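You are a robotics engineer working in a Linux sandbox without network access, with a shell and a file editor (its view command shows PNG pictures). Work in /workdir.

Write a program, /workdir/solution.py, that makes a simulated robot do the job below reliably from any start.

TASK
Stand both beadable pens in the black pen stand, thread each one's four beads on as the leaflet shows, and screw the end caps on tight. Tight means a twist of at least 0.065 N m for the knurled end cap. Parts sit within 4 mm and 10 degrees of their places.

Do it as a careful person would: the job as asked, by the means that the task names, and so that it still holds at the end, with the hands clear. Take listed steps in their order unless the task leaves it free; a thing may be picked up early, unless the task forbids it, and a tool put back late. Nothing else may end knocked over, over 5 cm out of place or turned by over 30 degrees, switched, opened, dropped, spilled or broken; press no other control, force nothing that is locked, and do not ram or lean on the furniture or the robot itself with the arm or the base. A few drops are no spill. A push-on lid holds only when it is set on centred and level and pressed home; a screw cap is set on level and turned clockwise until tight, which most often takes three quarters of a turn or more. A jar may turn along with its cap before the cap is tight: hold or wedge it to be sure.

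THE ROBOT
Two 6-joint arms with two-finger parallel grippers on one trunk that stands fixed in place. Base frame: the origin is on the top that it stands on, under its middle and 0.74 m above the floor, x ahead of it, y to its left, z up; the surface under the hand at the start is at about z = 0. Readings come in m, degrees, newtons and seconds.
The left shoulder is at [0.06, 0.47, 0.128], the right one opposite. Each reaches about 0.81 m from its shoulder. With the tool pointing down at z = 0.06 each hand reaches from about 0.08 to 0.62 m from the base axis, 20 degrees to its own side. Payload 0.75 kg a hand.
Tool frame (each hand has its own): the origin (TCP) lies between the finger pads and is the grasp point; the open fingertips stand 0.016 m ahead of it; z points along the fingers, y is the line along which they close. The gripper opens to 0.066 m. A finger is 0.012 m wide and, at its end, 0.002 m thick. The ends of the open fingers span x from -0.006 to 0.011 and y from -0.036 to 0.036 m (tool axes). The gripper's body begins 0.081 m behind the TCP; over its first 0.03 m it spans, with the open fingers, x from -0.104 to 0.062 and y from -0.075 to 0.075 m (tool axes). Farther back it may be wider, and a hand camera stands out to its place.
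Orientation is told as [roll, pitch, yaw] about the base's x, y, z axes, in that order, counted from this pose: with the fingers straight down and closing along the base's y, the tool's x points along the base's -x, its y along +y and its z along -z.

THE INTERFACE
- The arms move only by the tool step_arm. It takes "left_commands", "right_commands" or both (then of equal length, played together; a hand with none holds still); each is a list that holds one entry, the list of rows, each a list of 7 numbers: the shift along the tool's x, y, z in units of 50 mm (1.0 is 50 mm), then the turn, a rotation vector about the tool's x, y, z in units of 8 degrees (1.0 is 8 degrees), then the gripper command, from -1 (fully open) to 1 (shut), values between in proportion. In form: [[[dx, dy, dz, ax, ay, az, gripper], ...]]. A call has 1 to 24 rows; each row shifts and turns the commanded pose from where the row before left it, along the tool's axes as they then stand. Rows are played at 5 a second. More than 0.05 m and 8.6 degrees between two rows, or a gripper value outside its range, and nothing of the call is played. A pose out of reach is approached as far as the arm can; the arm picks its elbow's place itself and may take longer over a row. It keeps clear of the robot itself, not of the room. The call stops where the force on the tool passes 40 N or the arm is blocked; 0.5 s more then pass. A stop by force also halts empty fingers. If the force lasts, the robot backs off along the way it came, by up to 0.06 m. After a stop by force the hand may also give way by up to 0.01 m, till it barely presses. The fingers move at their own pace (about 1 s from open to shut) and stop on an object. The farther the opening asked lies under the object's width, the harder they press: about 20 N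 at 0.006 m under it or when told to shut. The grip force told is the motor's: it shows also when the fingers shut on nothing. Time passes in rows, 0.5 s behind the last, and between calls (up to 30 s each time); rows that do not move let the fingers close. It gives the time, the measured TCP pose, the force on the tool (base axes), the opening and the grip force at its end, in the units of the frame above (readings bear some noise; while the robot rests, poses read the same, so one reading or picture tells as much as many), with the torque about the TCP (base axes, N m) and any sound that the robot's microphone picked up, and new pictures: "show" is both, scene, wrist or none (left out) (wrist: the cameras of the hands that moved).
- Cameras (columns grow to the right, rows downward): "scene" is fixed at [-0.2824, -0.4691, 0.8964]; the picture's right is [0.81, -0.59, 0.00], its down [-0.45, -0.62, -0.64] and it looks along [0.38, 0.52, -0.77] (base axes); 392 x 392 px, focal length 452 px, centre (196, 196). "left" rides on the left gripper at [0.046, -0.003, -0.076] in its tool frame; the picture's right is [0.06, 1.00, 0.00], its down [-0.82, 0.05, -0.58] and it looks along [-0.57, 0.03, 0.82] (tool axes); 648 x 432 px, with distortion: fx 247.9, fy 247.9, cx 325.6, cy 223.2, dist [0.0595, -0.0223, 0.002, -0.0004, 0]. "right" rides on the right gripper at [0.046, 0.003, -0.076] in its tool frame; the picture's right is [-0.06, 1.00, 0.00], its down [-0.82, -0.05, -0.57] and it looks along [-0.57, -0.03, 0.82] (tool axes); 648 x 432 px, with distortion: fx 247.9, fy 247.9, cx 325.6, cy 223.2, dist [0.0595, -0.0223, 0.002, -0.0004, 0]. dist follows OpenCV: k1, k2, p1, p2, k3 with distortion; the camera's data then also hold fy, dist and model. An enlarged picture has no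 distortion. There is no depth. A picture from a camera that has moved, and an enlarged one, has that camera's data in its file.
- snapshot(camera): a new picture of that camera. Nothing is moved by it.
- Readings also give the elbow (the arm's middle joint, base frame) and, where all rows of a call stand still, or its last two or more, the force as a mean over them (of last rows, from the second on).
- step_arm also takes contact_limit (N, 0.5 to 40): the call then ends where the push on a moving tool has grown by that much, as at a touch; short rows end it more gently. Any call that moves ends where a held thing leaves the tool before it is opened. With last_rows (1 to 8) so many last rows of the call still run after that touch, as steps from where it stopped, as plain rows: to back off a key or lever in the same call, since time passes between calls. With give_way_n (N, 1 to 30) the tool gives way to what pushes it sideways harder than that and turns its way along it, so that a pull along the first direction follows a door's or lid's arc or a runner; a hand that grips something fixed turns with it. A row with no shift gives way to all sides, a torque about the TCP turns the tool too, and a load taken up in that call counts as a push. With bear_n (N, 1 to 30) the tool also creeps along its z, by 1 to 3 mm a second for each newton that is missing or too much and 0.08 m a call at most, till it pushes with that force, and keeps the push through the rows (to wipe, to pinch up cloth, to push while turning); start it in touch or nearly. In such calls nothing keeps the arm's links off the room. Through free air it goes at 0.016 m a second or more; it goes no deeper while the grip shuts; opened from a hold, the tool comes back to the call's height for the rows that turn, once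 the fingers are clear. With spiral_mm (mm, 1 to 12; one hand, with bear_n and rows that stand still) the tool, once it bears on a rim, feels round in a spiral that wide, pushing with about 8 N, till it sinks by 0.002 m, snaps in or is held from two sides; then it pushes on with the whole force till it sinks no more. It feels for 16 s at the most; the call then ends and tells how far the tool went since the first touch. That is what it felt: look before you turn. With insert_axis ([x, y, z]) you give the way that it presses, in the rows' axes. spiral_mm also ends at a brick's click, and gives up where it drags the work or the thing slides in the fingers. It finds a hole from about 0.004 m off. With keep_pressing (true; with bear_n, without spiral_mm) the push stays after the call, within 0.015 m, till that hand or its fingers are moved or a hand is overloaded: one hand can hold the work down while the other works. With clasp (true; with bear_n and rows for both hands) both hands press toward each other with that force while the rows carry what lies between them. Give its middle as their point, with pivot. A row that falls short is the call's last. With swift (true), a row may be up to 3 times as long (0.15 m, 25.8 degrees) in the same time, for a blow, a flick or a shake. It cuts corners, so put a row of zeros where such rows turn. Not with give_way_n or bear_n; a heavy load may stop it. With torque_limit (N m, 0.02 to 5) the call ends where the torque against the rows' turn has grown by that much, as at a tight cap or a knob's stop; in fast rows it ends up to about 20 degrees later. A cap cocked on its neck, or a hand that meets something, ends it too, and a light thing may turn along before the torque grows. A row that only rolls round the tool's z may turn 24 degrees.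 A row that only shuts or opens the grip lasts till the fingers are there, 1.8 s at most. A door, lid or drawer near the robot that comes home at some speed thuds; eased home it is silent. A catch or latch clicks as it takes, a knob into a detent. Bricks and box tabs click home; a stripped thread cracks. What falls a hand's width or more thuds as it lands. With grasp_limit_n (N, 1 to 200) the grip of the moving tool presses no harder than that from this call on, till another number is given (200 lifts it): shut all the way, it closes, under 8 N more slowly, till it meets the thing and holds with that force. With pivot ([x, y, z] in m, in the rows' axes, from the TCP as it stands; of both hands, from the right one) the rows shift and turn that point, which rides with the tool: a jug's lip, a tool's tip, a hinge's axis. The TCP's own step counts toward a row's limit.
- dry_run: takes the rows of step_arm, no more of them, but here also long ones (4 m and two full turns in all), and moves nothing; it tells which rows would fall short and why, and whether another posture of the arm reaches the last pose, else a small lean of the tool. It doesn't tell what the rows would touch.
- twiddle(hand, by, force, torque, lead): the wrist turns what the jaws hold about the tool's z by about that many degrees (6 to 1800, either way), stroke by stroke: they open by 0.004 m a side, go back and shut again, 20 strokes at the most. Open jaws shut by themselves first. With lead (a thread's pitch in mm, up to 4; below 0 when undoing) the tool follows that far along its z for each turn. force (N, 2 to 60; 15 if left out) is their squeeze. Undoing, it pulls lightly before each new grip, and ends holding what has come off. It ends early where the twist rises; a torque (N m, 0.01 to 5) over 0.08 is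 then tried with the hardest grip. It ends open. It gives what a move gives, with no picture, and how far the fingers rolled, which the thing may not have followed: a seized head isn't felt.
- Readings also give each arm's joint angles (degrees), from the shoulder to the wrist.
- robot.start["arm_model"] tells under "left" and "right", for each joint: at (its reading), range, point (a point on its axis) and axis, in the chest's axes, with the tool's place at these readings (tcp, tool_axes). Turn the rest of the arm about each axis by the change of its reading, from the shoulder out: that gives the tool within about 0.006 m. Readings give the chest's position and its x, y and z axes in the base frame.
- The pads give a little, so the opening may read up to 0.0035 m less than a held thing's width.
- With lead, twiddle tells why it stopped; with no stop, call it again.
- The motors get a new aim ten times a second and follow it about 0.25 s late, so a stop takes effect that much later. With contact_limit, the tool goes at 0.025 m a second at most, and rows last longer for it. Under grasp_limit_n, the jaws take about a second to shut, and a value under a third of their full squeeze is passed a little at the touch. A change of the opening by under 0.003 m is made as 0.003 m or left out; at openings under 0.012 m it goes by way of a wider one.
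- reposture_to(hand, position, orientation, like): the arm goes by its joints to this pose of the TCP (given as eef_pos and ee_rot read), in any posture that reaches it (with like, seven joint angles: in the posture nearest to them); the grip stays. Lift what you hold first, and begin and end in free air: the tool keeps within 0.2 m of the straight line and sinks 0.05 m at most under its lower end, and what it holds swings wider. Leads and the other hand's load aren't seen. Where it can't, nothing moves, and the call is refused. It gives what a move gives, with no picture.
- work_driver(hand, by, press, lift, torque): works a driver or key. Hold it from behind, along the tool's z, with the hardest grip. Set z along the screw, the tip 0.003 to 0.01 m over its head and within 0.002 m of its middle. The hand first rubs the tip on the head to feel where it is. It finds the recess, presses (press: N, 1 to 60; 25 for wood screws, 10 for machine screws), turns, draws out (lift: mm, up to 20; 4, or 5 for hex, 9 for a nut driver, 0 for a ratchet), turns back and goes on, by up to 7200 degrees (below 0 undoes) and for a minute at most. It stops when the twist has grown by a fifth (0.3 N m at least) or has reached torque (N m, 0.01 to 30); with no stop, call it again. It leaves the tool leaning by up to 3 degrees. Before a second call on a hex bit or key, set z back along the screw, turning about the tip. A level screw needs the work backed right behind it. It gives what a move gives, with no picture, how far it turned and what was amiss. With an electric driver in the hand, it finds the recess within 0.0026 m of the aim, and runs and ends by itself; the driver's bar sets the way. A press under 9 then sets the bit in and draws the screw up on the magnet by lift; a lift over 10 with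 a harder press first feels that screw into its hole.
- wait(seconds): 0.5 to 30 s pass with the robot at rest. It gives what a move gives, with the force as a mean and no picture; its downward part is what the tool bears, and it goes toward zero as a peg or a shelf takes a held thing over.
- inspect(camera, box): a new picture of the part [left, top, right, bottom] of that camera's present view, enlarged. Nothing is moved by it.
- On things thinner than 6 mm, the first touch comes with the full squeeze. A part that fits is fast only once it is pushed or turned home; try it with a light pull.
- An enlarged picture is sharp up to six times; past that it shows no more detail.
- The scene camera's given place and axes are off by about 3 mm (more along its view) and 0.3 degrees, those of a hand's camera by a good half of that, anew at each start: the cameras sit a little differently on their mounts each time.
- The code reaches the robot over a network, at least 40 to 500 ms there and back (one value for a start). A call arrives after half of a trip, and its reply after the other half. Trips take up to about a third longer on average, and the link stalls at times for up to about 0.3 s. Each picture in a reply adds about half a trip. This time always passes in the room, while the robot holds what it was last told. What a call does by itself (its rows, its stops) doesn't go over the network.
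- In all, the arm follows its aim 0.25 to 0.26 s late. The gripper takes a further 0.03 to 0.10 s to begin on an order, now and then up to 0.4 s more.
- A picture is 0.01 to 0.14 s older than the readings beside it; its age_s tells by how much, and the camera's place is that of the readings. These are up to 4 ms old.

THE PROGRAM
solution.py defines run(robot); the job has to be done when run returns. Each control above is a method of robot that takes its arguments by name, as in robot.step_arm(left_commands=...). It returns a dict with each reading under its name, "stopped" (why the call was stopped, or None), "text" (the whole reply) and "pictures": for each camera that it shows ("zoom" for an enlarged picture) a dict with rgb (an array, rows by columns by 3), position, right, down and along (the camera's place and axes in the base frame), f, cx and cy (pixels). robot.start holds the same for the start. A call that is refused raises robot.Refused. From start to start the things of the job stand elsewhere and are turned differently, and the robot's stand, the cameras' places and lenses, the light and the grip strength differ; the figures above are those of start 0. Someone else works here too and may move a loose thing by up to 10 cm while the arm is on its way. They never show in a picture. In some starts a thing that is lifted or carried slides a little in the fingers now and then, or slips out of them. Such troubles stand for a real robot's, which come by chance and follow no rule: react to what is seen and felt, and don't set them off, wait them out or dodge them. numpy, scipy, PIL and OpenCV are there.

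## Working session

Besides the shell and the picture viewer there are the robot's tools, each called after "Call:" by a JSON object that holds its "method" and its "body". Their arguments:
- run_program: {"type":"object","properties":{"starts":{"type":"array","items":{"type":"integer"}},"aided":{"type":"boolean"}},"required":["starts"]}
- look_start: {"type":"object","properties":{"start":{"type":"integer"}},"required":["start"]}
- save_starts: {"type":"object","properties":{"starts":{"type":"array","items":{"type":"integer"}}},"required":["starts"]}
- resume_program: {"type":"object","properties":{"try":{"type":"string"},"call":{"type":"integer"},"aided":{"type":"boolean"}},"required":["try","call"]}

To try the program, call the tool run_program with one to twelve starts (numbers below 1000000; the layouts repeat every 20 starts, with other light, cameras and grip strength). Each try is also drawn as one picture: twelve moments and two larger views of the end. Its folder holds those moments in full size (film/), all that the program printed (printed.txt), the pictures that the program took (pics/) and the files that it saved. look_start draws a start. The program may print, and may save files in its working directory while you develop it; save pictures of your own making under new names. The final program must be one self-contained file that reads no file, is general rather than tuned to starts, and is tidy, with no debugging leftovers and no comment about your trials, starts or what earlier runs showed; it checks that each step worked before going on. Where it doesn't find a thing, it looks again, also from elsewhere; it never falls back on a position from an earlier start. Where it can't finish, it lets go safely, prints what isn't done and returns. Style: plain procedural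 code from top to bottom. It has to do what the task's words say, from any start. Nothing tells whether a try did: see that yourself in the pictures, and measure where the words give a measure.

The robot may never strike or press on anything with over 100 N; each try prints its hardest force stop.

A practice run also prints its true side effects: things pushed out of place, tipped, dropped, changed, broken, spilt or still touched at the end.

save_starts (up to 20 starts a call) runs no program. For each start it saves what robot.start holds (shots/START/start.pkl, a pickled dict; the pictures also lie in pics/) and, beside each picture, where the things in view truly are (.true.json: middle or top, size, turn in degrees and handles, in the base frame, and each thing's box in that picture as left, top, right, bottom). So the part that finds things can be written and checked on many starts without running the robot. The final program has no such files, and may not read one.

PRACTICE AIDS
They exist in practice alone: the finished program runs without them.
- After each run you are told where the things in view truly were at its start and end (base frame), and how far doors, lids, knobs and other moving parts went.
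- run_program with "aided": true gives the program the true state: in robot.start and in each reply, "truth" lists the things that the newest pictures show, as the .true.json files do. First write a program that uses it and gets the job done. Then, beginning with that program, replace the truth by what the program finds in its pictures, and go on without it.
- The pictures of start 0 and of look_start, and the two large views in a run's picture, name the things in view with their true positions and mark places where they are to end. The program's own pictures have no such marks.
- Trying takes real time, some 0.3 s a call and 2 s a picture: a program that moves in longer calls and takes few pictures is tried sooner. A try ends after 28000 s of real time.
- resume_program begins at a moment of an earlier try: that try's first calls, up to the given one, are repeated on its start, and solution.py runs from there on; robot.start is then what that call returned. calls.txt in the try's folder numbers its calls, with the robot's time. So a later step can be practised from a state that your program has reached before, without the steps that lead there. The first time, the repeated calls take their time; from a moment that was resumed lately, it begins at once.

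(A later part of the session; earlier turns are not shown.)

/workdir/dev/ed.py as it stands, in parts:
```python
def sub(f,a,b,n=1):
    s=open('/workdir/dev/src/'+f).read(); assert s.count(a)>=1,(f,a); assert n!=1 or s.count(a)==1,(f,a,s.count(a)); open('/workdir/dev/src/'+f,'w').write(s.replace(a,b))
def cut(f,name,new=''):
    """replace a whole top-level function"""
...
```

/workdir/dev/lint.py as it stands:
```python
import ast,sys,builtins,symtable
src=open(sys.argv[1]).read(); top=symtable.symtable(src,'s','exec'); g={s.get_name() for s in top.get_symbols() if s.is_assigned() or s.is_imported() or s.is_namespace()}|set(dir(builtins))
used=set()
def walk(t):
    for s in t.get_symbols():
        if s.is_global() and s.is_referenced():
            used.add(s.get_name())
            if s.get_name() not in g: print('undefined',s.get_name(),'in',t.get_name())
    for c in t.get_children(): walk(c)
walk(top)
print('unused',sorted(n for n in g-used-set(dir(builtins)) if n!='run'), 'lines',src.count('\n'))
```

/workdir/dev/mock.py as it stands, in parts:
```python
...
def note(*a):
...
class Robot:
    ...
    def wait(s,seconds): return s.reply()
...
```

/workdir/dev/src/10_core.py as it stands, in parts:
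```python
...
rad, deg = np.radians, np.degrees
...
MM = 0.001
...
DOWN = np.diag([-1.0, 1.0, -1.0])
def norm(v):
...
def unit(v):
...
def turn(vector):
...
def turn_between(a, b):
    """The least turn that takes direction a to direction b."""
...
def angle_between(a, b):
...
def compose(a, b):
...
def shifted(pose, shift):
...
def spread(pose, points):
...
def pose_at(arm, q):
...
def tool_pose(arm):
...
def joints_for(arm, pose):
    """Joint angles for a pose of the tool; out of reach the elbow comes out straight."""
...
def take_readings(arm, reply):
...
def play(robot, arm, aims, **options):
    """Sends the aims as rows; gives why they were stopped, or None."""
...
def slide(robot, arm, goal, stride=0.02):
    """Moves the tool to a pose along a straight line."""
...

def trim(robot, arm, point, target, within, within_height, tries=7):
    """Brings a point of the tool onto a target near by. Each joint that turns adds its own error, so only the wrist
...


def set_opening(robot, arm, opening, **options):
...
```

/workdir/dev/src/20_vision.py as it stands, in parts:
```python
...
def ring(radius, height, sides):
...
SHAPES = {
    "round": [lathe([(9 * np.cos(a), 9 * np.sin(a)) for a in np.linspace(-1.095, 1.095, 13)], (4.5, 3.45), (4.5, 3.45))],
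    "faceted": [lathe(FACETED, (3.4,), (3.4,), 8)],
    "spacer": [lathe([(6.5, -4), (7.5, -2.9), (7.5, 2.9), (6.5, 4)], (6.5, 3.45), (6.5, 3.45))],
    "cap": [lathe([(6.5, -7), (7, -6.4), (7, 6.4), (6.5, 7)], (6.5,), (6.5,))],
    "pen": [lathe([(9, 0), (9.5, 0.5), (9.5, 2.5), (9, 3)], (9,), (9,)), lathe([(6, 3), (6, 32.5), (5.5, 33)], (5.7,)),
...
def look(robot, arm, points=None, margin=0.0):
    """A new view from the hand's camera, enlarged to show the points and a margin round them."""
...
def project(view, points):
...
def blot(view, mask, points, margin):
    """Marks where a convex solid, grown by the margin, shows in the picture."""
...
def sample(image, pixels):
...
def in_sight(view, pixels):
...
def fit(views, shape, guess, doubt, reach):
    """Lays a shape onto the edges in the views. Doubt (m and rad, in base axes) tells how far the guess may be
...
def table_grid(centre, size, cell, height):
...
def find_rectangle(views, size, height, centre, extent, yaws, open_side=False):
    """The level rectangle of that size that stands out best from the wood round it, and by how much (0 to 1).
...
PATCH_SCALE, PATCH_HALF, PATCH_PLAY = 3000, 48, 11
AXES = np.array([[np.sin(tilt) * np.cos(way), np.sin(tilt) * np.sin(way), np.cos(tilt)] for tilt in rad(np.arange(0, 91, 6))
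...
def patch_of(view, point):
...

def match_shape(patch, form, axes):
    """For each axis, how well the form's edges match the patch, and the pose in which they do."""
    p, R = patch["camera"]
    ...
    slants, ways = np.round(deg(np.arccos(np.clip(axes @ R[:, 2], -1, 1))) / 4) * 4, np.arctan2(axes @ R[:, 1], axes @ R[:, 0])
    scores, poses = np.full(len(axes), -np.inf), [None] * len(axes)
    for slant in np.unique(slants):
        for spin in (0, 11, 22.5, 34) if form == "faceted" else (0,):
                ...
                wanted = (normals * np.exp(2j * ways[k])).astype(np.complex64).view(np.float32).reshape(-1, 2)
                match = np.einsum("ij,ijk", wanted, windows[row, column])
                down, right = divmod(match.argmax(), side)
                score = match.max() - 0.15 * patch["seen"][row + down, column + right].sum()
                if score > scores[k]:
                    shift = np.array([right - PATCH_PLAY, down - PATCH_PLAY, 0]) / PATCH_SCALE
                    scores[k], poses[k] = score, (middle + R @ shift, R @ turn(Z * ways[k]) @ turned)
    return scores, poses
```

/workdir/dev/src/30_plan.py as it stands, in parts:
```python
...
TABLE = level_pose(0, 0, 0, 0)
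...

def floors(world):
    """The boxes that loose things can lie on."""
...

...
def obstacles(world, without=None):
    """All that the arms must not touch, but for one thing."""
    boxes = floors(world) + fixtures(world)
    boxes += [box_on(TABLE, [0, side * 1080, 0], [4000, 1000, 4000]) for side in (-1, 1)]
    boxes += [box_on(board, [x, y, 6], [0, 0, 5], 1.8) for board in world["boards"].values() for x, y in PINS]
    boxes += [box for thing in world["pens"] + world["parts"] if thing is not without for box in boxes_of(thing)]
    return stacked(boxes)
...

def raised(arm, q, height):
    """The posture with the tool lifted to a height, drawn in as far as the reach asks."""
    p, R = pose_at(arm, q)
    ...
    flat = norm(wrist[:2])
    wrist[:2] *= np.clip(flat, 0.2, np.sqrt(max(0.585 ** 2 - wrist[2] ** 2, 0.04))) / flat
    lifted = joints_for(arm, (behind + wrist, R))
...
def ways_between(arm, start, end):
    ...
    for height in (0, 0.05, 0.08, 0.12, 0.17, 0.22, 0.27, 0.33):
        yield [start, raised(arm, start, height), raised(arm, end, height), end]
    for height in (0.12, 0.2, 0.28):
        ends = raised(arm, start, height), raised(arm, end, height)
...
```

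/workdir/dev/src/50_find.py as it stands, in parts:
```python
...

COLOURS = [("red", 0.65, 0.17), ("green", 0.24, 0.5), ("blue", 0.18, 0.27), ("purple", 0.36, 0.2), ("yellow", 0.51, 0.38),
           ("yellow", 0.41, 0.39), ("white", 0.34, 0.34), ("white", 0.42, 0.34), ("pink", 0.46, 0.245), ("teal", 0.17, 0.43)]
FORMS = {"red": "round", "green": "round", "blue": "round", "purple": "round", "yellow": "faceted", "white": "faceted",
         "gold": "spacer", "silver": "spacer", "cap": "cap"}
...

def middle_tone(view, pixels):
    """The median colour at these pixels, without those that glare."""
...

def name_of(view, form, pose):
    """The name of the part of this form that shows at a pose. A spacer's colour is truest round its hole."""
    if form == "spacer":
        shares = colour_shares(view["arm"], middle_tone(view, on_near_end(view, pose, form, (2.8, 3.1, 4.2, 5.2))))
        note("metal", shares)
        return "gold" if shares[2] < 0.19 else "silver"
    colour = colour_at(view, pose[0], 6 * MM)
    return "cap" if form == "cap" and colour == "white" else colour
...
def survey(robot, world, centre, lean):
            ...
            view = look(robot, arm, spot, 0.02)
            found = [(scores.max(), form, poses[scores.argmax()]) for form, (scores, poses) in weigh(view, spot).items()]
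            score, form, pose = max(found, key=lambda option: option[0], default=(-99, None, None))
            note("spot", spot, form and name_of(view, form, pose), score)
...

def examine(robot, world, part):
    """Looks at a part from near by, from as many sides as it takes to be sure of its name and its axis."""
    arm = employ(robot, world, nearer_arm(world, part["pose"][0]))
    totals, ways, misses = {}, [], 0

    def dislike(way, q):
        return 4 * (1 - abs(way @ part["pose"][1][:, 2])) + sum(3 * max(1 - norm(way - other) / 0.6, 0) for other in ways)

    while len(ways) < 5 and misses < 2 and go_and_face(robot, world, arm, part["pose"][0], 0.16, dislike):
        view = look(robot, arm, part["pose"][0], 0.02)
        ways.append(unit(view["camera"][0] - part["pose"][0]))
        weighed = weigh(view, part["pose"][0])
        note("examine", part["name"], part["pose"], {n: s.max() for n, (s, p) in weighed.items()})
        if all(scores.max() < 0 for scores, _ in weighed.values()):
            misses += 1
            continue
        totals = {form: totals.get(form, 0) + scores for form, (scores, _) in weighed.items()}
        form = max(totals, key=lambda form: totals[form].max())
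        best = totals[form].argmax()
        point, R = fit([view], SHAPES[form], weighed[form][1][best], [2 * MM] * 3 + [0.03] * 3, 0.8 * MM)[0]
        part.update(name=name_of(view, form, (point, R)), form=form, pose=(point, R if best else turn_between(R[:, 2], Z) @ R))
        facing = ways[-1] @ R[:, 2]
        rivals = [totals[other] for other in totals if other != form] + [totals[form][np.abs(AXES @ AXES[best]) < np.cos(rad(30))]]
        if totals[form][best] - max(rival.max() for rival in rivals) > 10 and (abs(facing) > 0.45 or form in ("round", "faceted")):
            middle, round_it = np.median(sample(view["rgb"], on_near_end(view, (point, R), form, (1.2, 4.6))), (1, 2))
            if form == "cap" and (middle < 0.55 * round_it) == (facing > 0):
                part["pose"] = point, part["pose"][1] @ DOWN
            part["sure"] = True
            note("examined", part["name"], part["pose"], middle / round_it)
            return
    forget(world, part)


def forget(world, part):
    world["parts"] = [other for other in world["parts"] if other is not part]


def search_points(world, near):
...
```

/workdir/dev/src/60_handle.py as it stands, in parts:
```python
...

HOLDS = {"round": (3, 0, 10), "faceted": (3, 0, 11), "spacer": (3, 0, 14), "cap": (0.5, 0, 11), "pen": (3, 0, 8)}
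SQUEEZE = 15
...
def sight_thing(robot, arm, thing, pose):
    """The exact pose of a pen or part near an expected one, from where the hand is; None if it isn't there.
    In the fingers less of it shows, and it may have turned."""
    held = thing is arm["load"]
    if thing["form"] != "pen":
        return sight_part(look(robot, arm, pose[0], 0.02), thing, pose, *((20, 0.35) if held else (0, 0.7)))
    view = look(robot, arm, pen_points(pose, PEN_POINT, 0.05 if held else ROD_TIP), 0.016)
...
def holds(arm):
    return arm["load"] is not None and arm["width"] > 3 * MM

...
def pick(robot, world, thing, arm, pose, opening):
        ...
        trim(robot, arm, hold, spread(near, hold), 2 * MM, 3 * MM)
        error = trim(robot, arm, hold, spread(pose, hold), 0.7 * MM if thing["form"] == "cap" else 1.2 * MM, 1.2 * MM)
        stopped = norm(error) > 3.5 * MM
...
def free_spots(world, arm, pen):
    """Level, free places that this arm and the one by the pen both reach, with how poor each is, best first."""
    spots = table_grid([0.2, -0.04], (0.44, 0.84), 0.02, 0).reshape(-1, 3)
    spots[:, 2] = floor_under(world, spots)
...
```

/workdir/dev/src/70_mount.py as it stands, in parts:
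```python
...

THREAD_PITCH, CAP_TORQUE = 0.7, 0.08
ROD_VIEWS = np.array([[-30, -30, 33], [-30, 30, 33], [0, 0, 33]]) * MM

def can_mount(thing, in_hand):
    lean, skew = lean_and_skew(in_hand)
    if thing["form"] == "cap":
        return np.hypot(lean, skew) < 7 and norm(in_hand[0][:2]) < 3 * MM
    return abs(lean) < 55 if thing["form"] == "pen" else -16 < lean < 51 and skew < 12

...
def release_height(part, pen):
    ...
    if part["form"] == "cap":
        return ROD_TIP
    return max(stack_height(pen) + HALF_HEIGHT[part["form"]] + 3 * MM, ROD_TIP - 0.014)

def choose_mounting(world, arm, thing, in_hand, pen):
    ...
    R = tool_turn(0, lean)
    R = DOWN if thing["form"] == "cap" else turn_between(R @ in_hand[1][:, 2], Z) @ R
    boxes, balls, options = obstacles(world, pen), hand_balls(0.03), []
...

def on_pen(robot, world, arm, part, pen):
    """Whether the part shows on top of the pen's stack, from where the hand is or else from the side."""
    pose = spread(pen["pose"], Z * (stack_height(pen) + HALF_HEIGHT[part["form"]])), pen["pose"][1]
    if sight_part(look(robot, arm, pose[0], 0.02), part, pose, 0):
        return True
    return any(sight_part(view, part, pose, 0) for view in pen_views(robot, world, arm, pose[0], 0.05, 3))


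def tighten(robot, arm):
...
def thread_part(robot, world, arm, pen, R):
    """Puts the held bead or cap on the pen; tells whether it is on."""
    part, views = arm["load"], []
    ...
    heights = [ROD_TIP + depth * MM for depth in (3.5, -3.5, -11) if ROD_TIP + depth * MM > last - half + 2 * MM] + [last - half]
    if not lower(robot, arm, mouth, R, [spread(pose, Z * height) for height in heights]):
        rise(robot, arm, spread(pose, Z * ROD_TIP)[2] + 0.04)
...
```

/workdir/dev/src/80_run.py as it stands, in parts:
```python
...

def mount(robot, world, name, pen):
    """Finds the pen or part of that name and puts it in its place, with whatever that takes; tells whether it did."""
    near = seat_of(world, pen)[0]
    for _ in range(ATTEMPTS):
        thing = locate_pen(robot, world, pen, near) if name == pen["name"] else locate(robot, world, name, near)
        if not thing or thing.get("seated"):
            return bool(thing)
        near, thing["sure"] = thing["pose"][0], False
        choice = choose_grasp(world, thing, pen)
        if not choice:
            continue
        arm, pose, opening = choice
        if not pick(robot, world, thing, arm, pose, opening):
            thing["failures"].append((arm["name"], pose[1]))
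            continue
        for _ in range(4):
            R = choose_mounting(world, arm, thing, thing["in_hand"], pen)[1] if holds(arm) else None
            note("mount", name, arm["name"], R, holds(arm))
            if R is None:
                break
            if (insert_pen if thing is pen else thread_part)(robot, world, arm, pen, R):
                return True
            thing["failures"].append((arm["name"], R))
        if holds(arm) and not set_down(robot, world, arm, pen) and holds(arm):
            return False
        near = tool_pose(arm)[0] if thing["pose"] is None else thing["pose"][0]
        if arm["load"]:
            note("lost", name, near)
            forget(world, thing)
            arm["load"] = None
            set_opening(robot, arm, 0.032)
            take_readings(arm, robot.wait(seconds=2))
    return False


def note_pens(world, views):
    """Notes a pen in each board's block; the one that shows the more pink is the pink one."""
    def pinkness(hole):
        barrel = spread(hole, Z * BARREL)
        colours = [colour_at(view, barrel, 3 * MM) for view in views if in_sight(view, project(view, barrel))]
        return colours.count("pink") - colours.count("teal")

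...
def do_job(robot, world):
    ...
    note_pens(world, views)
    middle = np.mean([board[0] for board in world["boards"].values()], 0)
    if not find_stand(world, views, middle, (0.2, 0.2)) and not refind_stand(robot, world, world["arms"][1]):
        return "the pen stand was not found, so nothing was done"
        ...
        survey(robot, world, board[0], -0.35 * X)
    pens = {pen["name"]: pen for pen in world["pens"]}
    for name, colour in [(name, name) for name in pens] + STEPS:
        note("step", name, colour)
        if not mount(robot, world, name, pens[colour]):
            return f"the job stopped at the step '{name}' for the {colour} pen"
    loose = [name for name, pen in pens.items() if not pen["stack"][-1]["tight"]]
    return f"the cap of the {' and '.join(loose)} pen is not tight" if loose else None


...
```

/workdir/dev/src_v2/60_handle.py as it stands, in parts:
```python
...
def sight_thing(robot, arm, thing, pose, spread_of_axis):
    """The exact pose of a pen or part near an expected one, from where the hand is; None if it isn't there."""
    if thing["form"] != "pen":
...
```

```bash
cd /workdir/dev; cp -r src src_v3; cat > /tmp/e1.py <<'EOF'
import sys; sys.path.insert(0,'/workdir/dev')
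from ed import *
# colours
sub('50_find.py','''("yellow", 0.51, 0.38),
           ("yellow", 0.41, 0.39), ("white", 0.34, 0.34), ("white", 0.42, 0.34), ("pink", 0.46, 0.245), ("teal", 0.17, 0.43)]''','''("yellow", 0.51, 0.38),
           ("white", 0.34, 0.34), ("white", 0.42, 0.34), ("pink", 0.46, 0.245), ("teal", 0.17, 0.43)]
METALS = {("spacer", "yellow"): "gold", ("spacer", "white"): "silver", ("cap", "yellow"): "cap", ("cap", "white"): "cap"}''')
cut('50_find.py','middle_tone')
cut('50_find.py','colour_at','''
def colour_within(view, corners):
    """The name of the most vivid colour that shows on a convex solid; glare and holes are paler."""
    patch = patch_of(view, corners.mean(0))
    inside = np.zeros(patch["seen"].shape, np.uint8)
    blot(patch, inside, corners, 0)
    rgb = patch["rgb"][(inside > 0) & patch["seen"]]
    if len(rgb) < 20:
        return None
    paleness = colour_shares(view["arm"], rgb + 9).min(1)
    return COLOURS[colour_index(view["arm"], rgb[paleness <= np.percentile(paleness, 15)].mean(0))][0]
''')
cut('50_find.py','name_of','''
def name_of(view, form, pose):
    """The name of the part of this form that shows at a pose; None if no such part has that colour."""
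    colour = colour_within(view, spread(pose, 0.9 * SHAPES[form][0]["corners"]))
    name = METALS.get((form, colour), colour)
    return name if FORMS.get(name) == form else None
''')
cut('50_find.py','weigh','''
def forms_left(world):
    """The forms of the parts that are not on a pen yet."""
    placed = [part["name"] for pen in world["pens"] for part in pen["stack"] if part["name"] != "cap"]
    return sorted({form for name, form in FORMS.items() if name not in placed})


def weigh(view, point, forms):
    """For each form that has its colour at a point: how well it matches with each axis, and the poses of those.
    Parts mostly lie on an end, and never nearly so; caps lie on an end or on their side."""
    patch, weighed = patch_of(view, point), {}
    for form in forms if patch["seen"].mean() > 0.6 else []:
        scores, poses = match_shape(patch, form, AXES)
        usual = (AXES[:, 2] > 0.999) | (AXES[:, 2] < 0.01) & (form == "cap")
        scores += np.where(usual, 8, -25 * ((AXES[:, 2] > np.cos(rad(20))) | (form == "cap"))) - LEAST_MATCH[form]
        if name_of(view, form, poses[scores.argmax()]):
            weighed[form] = scores, poses
    return weighed
''')
sub('50_find.py','''            found = [(scores.max(), form, poses[scores.argmax()]) for form, (scores, poses) in weigh(view, spot).items()]
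''','''            weighed = weigh(view, spot, forms_left(world))
            found = [(scores.max(), form, poses[scores.argmax()]) for form, (scores, poses) in weighed.items()]
''')
cut('50_find.py','examine','''
def examine(robot, world, part):
    """Looks at a part from near by, from as many sides as it takes to be sure of its name and its axis."""
    arm = employ(robot, world, nearer_arm(world, part["pose"][0]))
    totals, ways, misses = {}, [], 0

    def dislike(way, q):
        return 4 * (1 - abs(way @ part["pose"][1][:, 2])) + sum(3 * max(1 - norm(way - other) / 0.6, 0) for other in ways)

    while len(ways) < 5 and misses < 2 and go_and_face(robot, world, arm, part["pose"][0], 0.16, dislike):
        view = look(robot, arm, part["pose"][0], 0.02)
        ways.append(unit(view["camera"][0] - part["pose"][0]))
        weighed = weigh(view, part["pose"][0], [part["form"]] if part["places"] else forms_left(world))
        note("examine", part["name"], part["pose"], {n: s.max() for n, (s, p) in weighed.items()})
        if all(scores.max() < 0 for scores, _ in weighed.values()):
            misses += 1
            continue
        totals = {form: totals.get(form, 0) + scores for form, (scores, _) in weighed.items()}
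        form = max(totals, key=lambda form: totals[form].max())
        best = totals[form].argmax()
        point, R = fit([view], SHAPES[form], weighed[form][1][best], [2 * MM] * 3 + [0.03] * 3, 0.8 * MM)[0]
        name = name_of(view, form, (point, R))
        if not name:
            continue
        part.update(name=name, form=form, pose=(point, R if best else turn_between(R[:, 2], Z) @ R))
        facing = ways[-1] @ R[:, 2]
        rivals = [totals[other] for other in totals if other != form] + [totals[form][np.abs(AXES @ AXES[best]) < np.cos(rad(30))]]
        plain = form in ("round", "faceted") or (len(ways) > 1 and abs(facing) > 0.45)
        if plain and totals[form][best] - max(rival.max() for rival in rivals) > 10:
            middle, round_it = np.median(sample(view["rgb"], on_near_end(view, (point, R), form, (1.2, 4.6))), (1, 2))
            if form == "cap" and (middle < 0.55 * round_it) == (facing > 0):
                part["pose"] = point, part["pose"][1] @ DOWN
            part["sure"] = True
            note("examined", part["name"], part["pose"], middle / round_it)
            return
    forget(world, part)
''')
cut('50_find.py','sight_part','''
def sight_part(view, part, pose, held=False):
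    """The part's exact pose near an expected one; None if it isn't there. In the fingers less of it shows and it may
    have turned, but it stays between them. A cap's mirroring side tells little about its axis."""
    axis, is_cap = pose[1][:, 2], part["form"] == "cap"
    axes = AXES[AXES[:, 2] > np.cos(rad(25 if held else 1))] @ turn_between(Z, axis).T
    scores, poses = match_shape(patch_of(view, pose[0]), part["form"], axes, view["tool"][1][:, 1] * held)
    guess = poses[(scores - (0.8 if is_cap else 0.1) * angle_between(axes, axis)).argmax()]
    found, share, _ = fit([view], shape_of(part), guess, [2 * MM] * 3 + [rad(3.5 if held and not is_cap else 1)] * 3, 0.8 * MM)
    note("sight", part["name"], pose, found, scores.max(), share, name_of(view, part["form"], found))
    there = scores.max() > (0.35 if held else 0.7) * LEAST_MATCH[part["form"]]
    return found if there and name_of(view, part["form"], found) == part["name"] else None
''')
sub('20_vision.py','''def match_shape(patch, form, axes):
    """For each axis, how well the form's edges match the patch, and the pose in which they do."""''','''def match_shape(patch, form, axes, firm=np.zeros(3)):
    """For each axis, how well the form's edges match the patch, and the pose in which they do. Along the firm
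    direction it is known to be in the patch's middle."""''')
sub('20_vision.py','''    scores, poses = np.full(len(axes), -np.inf), [None] * len(axes)
''','''    shifts = (np.indices((side, side)).reshape(2, -1).T[:, ::-1] - PATCH_PLAY) @ R[:, :2].T / PATCH_SCALE
    astray = 10 * np.maximum(np.abs(shifts @ firm) / MM - 1.2, 0)
    scores, poses = np.full(len(axes), -np.inf), [None] * len(axes)
''')
sub('20_vision.py','''windows[row, column])
''','''windows[row, column]) - astray
''')
sub('20_vision.py','''                    shift = np.array([right - PATCH_PLAY, down - PATCH_PLAY, 0]) / PATCH_SCALE
                    scores[k], poses[k] = score, (middle + R @ shift, R @ turn(Z * ways[k]) @ turned)''','''                    scores[k], poses[k] = score, (middle + shifts[match.argmax()], R @ turn(Z * ways[k]) @ turned)''')
sub('60_handle.py','''    """The exact pose of a pen or part near an expected one, from where the hand is; None if it isn't there.
    In the fingers less of it shows, and it may have turned."""''','''    """The exact pose of a pen or part near an expected one, from where the hand is; None if it isn't there."""''')
sub('60_handle.py','thing, pose, *((20, 0.35) if held else (0, 0.7)))','thing, pose, held)')
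sub('60_handle.py','"cap": (0.5, 0, 11)','"cap": (3, 0, 11)')
sub('60_handle.py','0.7 * MM if thing["form"] == "cap" else 1.2 * MM, 1.2 * MM)','1.2 * MM, 1.2 * MM)')
sub('60_handle.py','''    """Level, free places that this arm and the one by the pen both reach, with how poor each is, best first."""
    spots = table_grid([0.2, -0.04], (0.44, 0.84), 0.02, 0).reshape(-1, 3)''','''    """Level, free places by the boards that this arm and the one by the pen both reach, with how poor each is, best first."""
    spots = table_grid(workplace(world), (0.32, 0.68), 0.02, 0).reshape(-1, 3)''')
sub('30_plan.py','''def floors(world):''','''def workplace(world):
    return np.mean([board[0] for board in world["boards"].values()], 0)


def floors(world):''')
sub('40_calibrate.py','''    middle = np.mean([board[0] for board in world["boards"].values()], 0)
    guess, score = find_rectangle(views, (0.06, 0.42), 0, middle + X * 0.25,''','''    guess, score = find_rectangle(views, (0.06, 0.42), 0, workplace(world) + X * 0.25,''')
sub('50_find.py','''    middle = np.mean([board[0] for board in world["boards"].values()], 0)
    centre, views = world["stand"][0] if world["stand"] else middle, []''','''    centre, views = world["stand"][0] if world["stand"] else workplace(world), []''')
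sub('80_run.py','''    middle = np.mean([board[0] for board in world["boards"].values()], 0)
    if not find_stand(world, views, middle,''','''    if not find_stand(world, views, workplace(world),''')
sub('30_plan.py','''    boxes += [box_on(TABLE, [0, side * 1080, 0], [4000, 1000, 4000]) for side in (-1, 1)]
''','''    boxes += [box_on(TABLE, [0, side * 1080, 0], [4000, 1000, 4000]) for side in (-1, 1)]
    boxes += [box_on(board, [940, 0, 0], [1000, 4000, 4000]) for board in world["boards"].values()]
''')
sub('30_plan.py','"""All that the arms must not touch, but for one thing."""','"""All that the arms must not touch, the walls included, but for one thing."""')
sub('30_plan.py','''def raised(arm, q, height):
    """The posture with the tool lifted to a height, drawn in as far as the reach asks."""''','''def raised(arm, q, height, least_reach=0.2):
    """The posture with the tool lifted to a height, drawn in or put out as far as the reach asks."""''')
sub('30_plan.py','np.clip(flat, 0.2, np.sqrt','np.clip(flat, least_reach, np.sqrt')
sub('30_plan.py','''        yield [start, raised(arm, start, height), raised(arm, end, height), end]
''','''        for reach in (0.2, 0.28):
            yield [start, raised(arm, start, height, reach), raised(arm, end, height, reach), end]
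''')
sub('10_core.py','within_height, tries=7)','within_height, tries=10)')
# mounting
sub('70_mount.py','''THREAD_PITCH, CAP_TORQUE = 0.7, 0.08
''','')
sub('70_mount.py','''    if thing["form"] == "cap":
        return np.hypot(lean, skew) < 7 and norm(in_hand[0][:2]) < 3 * MM
''','')
sub('70_mount.py','''        return ROD_TIP
''','''        return ROD_TIP + MM
''')
sub('70_mount.py','R = DOWN if thing["form"] == "cap" else turn_between(R @ in_hand[1][:, 2], Z) @ R','R = turn_between(R @ in_hand[1][:, 2], Z) @ R')
cut('70_mount.py','tighten')
cut('70_mount.py','on_pen','''
def on_pen(robot, world, arm, part, pen):
    """Whether the part shows on top of the pen's stack, from where the hand is or else from the side."""
    pose = spread(pen["pose"], Z * (stack_height(pen) + HALF_HEIGHT[part["form"]])), pen["pose"][1]
    if sight_part(look(robot, arm, pose[0], 0.02), part, pose):
        return True
    return any(sight_part(view, part, pose) for view in pen_views(robot, world, arm, pose[0], 0.05, 3))
''')
s=open('/workdir/dev/src/70_mount.py').read()
k=s.index('    if not lower(robot, arm, mouth')
s=s[:k]+'''    threaded = lower(robot, arm, mouth, R, [spread(pose, Z * height) for height in heights])
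    if threaded:
        set_opening(robot, arm, 0.03)
    rise(robot, arm, spread(pose, Z * ROD_TIP)[2] + 0.037)
    return threaded
'''
s=s.replace('"""Puts the held bead or cap on the pen; tells whether it is on."""','"""Takes the held bead or cap down over the pen\'s rod and lets it go; tells whether it did."""')
open('/workdir/dev/src/70_mount.py','w').write(s)
sub('60_handle.py','return arm["load"] is not None and arm["width"] > 3 * MM','return arm["load"] is not None and 3 * MM < arm["width"] < 22 * MM')
open('/workdir/dev/src/75_screw.py','w').write('''

# Screwing the caps tight. The fingers come from above and the wrist alone rolls. Twists are counted beyond the
# wrist's own friction.

CAP_HOLD = Z * 13 * MM
STROKES = 9


def roll(robot, arm, degrees):
    """Rolls the wrist clockwise; gives the twist that it then bears, or None if it was stopped."""
    steps = np.linspace(0, rad(degrees), int(abs(degrees) / 13) + 2)[1:]
    stopped = play(robot, arm, [arm["aim"] + np.eye(6)[5] * step for step in steps])
    return None if stopped else arm["reply"][arm["name"] + "_moment"][2]


def stroke_over(world, arm, pen, point):
    """The postures of the longest roll that the arm can make with its fingers round a point."""
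    q, boxes, runs = joints_for(arm, holding(CAP_HOLD, point, DOWN)), obstacles(world, pen), [[]]
    for angle in range(-156, 145, 12):
        rolled = np.r_[q[:5], rad(angle)]
        if strain(arm, rolled) < np.inf and clearance(arm, rolled, hand_balls(0.03), boxes) > 5 * MM:
            runs[-1].append(rolled)
        else:
            runs.append([])
    return max(runs, key=len)


def turn_cap(robot, arm, point, first, last, friction):
    """Turns the cap at a point, in strokes between two angles of the wrist, till the twist has risen well over the
    0.065 N m that are asked for; tells whether it has. Single readings are too rough for that."""
    twists = [0.0] * 5
    for _ in range(STROKES):
        set_opening(robot, arm, 0.024)
        roll(robot, arm, first - deg(arm["aim"][5]))
        if norm(trim(robot, arm, CAP_HOLD, point, MM, 1.3 * MM)) > 3.5 * MM:
            return False
        set_opening(robot, arm, 0.0, grasp_limit_n=200)
        note("grip cap", arm["width"], point - spread(tool_pose(arm), CAP_HOLD))
        while 11 * MM < arm["width"] < 14 * MM and deg(arm["aim"][5]) < last:
            twist = roll(robot, arm, 8 if max(twists[-1], np.mean(twists[-3:]) + 0.01) > 0.05 else 24)
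            note("twist", deg(arm["q"][5]), twist, friction)
            if twist is None:
                break
            twists.append(twist - friction)
            if np.mean(twists[-2:]) > 0.125 or np.mean(twists[-5:]) > 0.085:
                return True
        if not 11 * MM < arm["width"] < 14 * MM:
            return False
    return False


def tighten(robot, world, pen):
    """Screws down the cap that is on the pen and takes the hand off it; tells whether it is tight."""
    cap = pen["stack"][-1]
    for _ in range(4):
        pose = spread(pen["pose"], Z * (stack_height(pen) - HALF_HEIGHT["cap"] + MM)), pen["pose"][1]
        strokes = [(arm, stroke_over(world, arm, pen, pose[0])) for arm in world["arms"]]
        arm, stroke = max(strokes, key=lambda option: len(option[1]) - 5 * option[0]["parked"])
        if len(stroke) < 6:
            return False
        set_opening(robot, employ(robot, world, arm), 0.03)
        if travel(robot, world, arm, shifted(pose_at(arm, stroke[len(stroke) // 2]), Z * 0.035)):
            continue
        found = sight_thing(robot, arm, cap, pose)
        if not found:
            refind_stand(robot, world, arm)
            continue
        first, last = deg(stroke[0][5]), deg(stroke[-1][5])
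        twists = [roll(robot, arm, 4) for _ in range(8)]
        if None in twists:
            continue
        eye = compose(tool_pose(arm), arm["camera"])[0]
        point = (found[0] + pose[0]) / 2
        roll(robot, arm, first - deg(arm["aim"][5]))
        slide(robot, arm, holding(CAP_HOLD, point + Z * 6 * MM, tool_pose(arm)[1]))
        tight = turn_cap(robot, arm, point, first, last, np.mean(twists))
        set_opening(robot, arm, 0.03)
        rise(robot, arm, point[2] + 0.05)
        if tight:
            return True
    return False
''')
cut('80_run.py','mount','''
def mount(robot, world, name, pen):
    """Finds the pen or part of that name and puts it in its place, with whatever that takes; tells whether it did."""
    near = seat_of(world, pen)[0]
    for _ in range(ATTEMPTS):
        thing = locate_pen(robot, world, pen, near) if name == pen["name"] else locate(robot, world, name, near)
        if not thing or thing.get("seated"):
            return bool(thing)
        near, thing["sure"] = thing["pose"][0], False
        choice = choose_grasp(world, thing, pen)
        if not choice:
            continue
        arm, pose, opening = choice
        if not pick(robot, world, thing, arm, pose, opening):
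            thing["failures"].append((arm["name"], pose[1]))
            continue
        for _ in range(4):
            R = choose_mounting(world, arm, thing, thing["in_hand"], pen)[1] if holds(arm) else None
            note("mount", name, arm["name"], R, holds(arm))
            if R is None or (insert_pen if thing is pen else thread_part)(robot, world, arm, pen, R):
                break
            thing["failures"].append((arm["name"], R))
        if holds(arm) and not set_down(robot, world, arm, pen) and holds(arm):
            return False
        near = tool_pose(arm)[0] if thing["pose"] is None else thing["pose"][0]
        if arm["load"]:
            note("lost", name, near)
            forget(world, thing)
            arm["load"] = None
            set_opening(robot, arm, 0.03)
            take_readings(arm, robot.wait(seconds=1))
            if thing is not pen and norm((near - pen["pose"][0])[:2]) < 0.06 and on_pen(robot, world, arm, thing, pen):
                pen["stack"].append(thing)
                return True
    return False
''')
sub('80_run.py','''        barrel = spread(hole, Z * BARREL)
        colours = [colour_at(view, barrel, 3 * MM) for view in views if in_sight(view, project(view, barrel))]
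''','''        colours = [colour_within(view, spread(hole, np.vstack([ring(4, 10, 8), ring(4, 26, 8)]))) for view in views]
''')
sub('80_run.py','''            return f"the job stopped at the step '{name}' for the {colour} pen"
    loose = [name for name, pen in pens.items() if not pen["stack"][-1]["tight"]]
''','''            return f"the job stopped at the step '{name}' for the {colour} pen"
        if name == "cap" and not tighten(robot, world, pens[colour]):
            loose.append(colour)
''')
sub('80_run.py','''    pens = {pen["name"]: pen for pen in world["pens"]}
''','''    pens, loose = {pen["name"]: pen for pen in world["pens"]}, []
''')
sub('75_screw.py','''        eye = compose(tool_pose(arm), arm["camera"])[0]
        point = (found[0] + pose[0]) / 2
''','')
sub('75_screw.py','''        first, last = deg(stroke[0][5]), deg(stroke[-1][5])
''','''        ray = found[0] - compose(tool_pose(arm), arm["camera"])[0]
        point = found[0] + 0.5 * ray * (pose[0] - found[0])[2] / ray[2]
        first, last = deg(stroke[0][5]), deg(stroke[-1][5])
''')
EOF
python3 /tmp/e1.py && sh build.sh; grep -n "insert_pen" -A22 src/70_mount.py | head -40
```

```text
unused [] lines 1811
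71:def insert_pen(robot, world, arm, pen, R):
72-    """Stands the held pen in its hole; tells whether it sits there."""
73-    point = spread(pen["in_hand"], Z * PEN_POINT)
74-    if travel(robot, world, arm, holding(point, seat_of(world, pen)[0] + Z * 0.025, R)) or not sight_load(robot, arm):
75-        return False
76-    view = past_load(look(robot, arm, spread(world["stand"], STAND[0]["corners"]), 0.01))
77-    if not sight_stand(world, [view], world["stand"]):
78-        refind_stand(robot, world, arm)
79-        return False
80-    seat, point = seat_of(world, pen), spread(pen["in_hand"], Z * PEN_POINT)
81-    R = min((seat[1] @ turn(Z * k * np.pi / 2) @ pen["in_hand"][1].T for k in range(4)), key=lambda other: norm(turn_of(other @ R.T)))
82-    if lower(robot, arm, point, R, [seat[0] + Z * depth * MM for depth in (4, -7, -13, -19)]):
83-        slide(robot, arm, holding(point, seat[0] - Z * 0.033, R), 0.008)
84-    held = compose(tool_pose(arm), pen["in_hand"])
85-    if not holds(arm) or held[0][2] > seat[0][2] + 0.032:
86-        rise(robot, arm, tool_pose(arm)[0][2] + 0.02)
87-        return False
88-    pen["pose"] = held
89-    set_opening(robot, arm, 0.017)
90-    take_readings(arm, robot.wait(seconds=0.5))
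91-    withdraw(robot, arm, pen, 0.032)
92-    return examine_pen(robot, world, arm, pen, seat[0]) and pen["seated"]
93-
```

```bash
cd /workdir/dev; ls; ls src; wc -l src/*; cat build.sh
```

```text
an_axerr.py
an_axis.py
an_band.py
an_band2.py
an_band3.py
an_big.py
an_cal.py
an_col.py
an_col2.py
an_col3.py
an_colset.py
an_dead.py
an_depth.py
an_dims.py
an_feas.py
an_fing.py
an_fing2.py
an_fing3.py
an_gold.py
an_inhand.py
an_lag.py
an_load.py
an_lying.py
an_metal.py
an_model.py
an_model2.py
an_parts.py
an_pen.py
an_pencol.py
an_pins.py
an_rod.py
an_self.py
an_show.py
an_spots.py
an_spots2.py
an_trim.py
an_tw.py
base0.py
base1.py
base2.py
build.sh
calib.py
calib2.py
ed.py
exp13.py
exp16.py
exp17.py
exp18.py
exp_tw.py
exp_tw2.py
fing.py
harness.py
kin.py
lib.py
lint.py
logs.py
mock.py
mont.py
plot.py
rb.py
resume.py
show.py
src
src_v1
src_v2
src_v3
10_core.py
20_vision.py
30_plan.py
40_calibrate.py
50_find.py
60_handle.py
70_mount.py
75_screw.py
80_run.py
  237 src/10_core.py
  342 src/20_vision.py
  219 src/30_plan.py
  106 src/40_calibrate.py
  365 src/50_find.py
  210 src/60_handle.py
  125 src/70_mount.py
   82 src/75_screw.py
   93 src/80_run.py
 1779 total
cd /workdir/dev; cat src/*.py $1 harness.py > ../solution.py; python3 lint.py ../solution.py
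```

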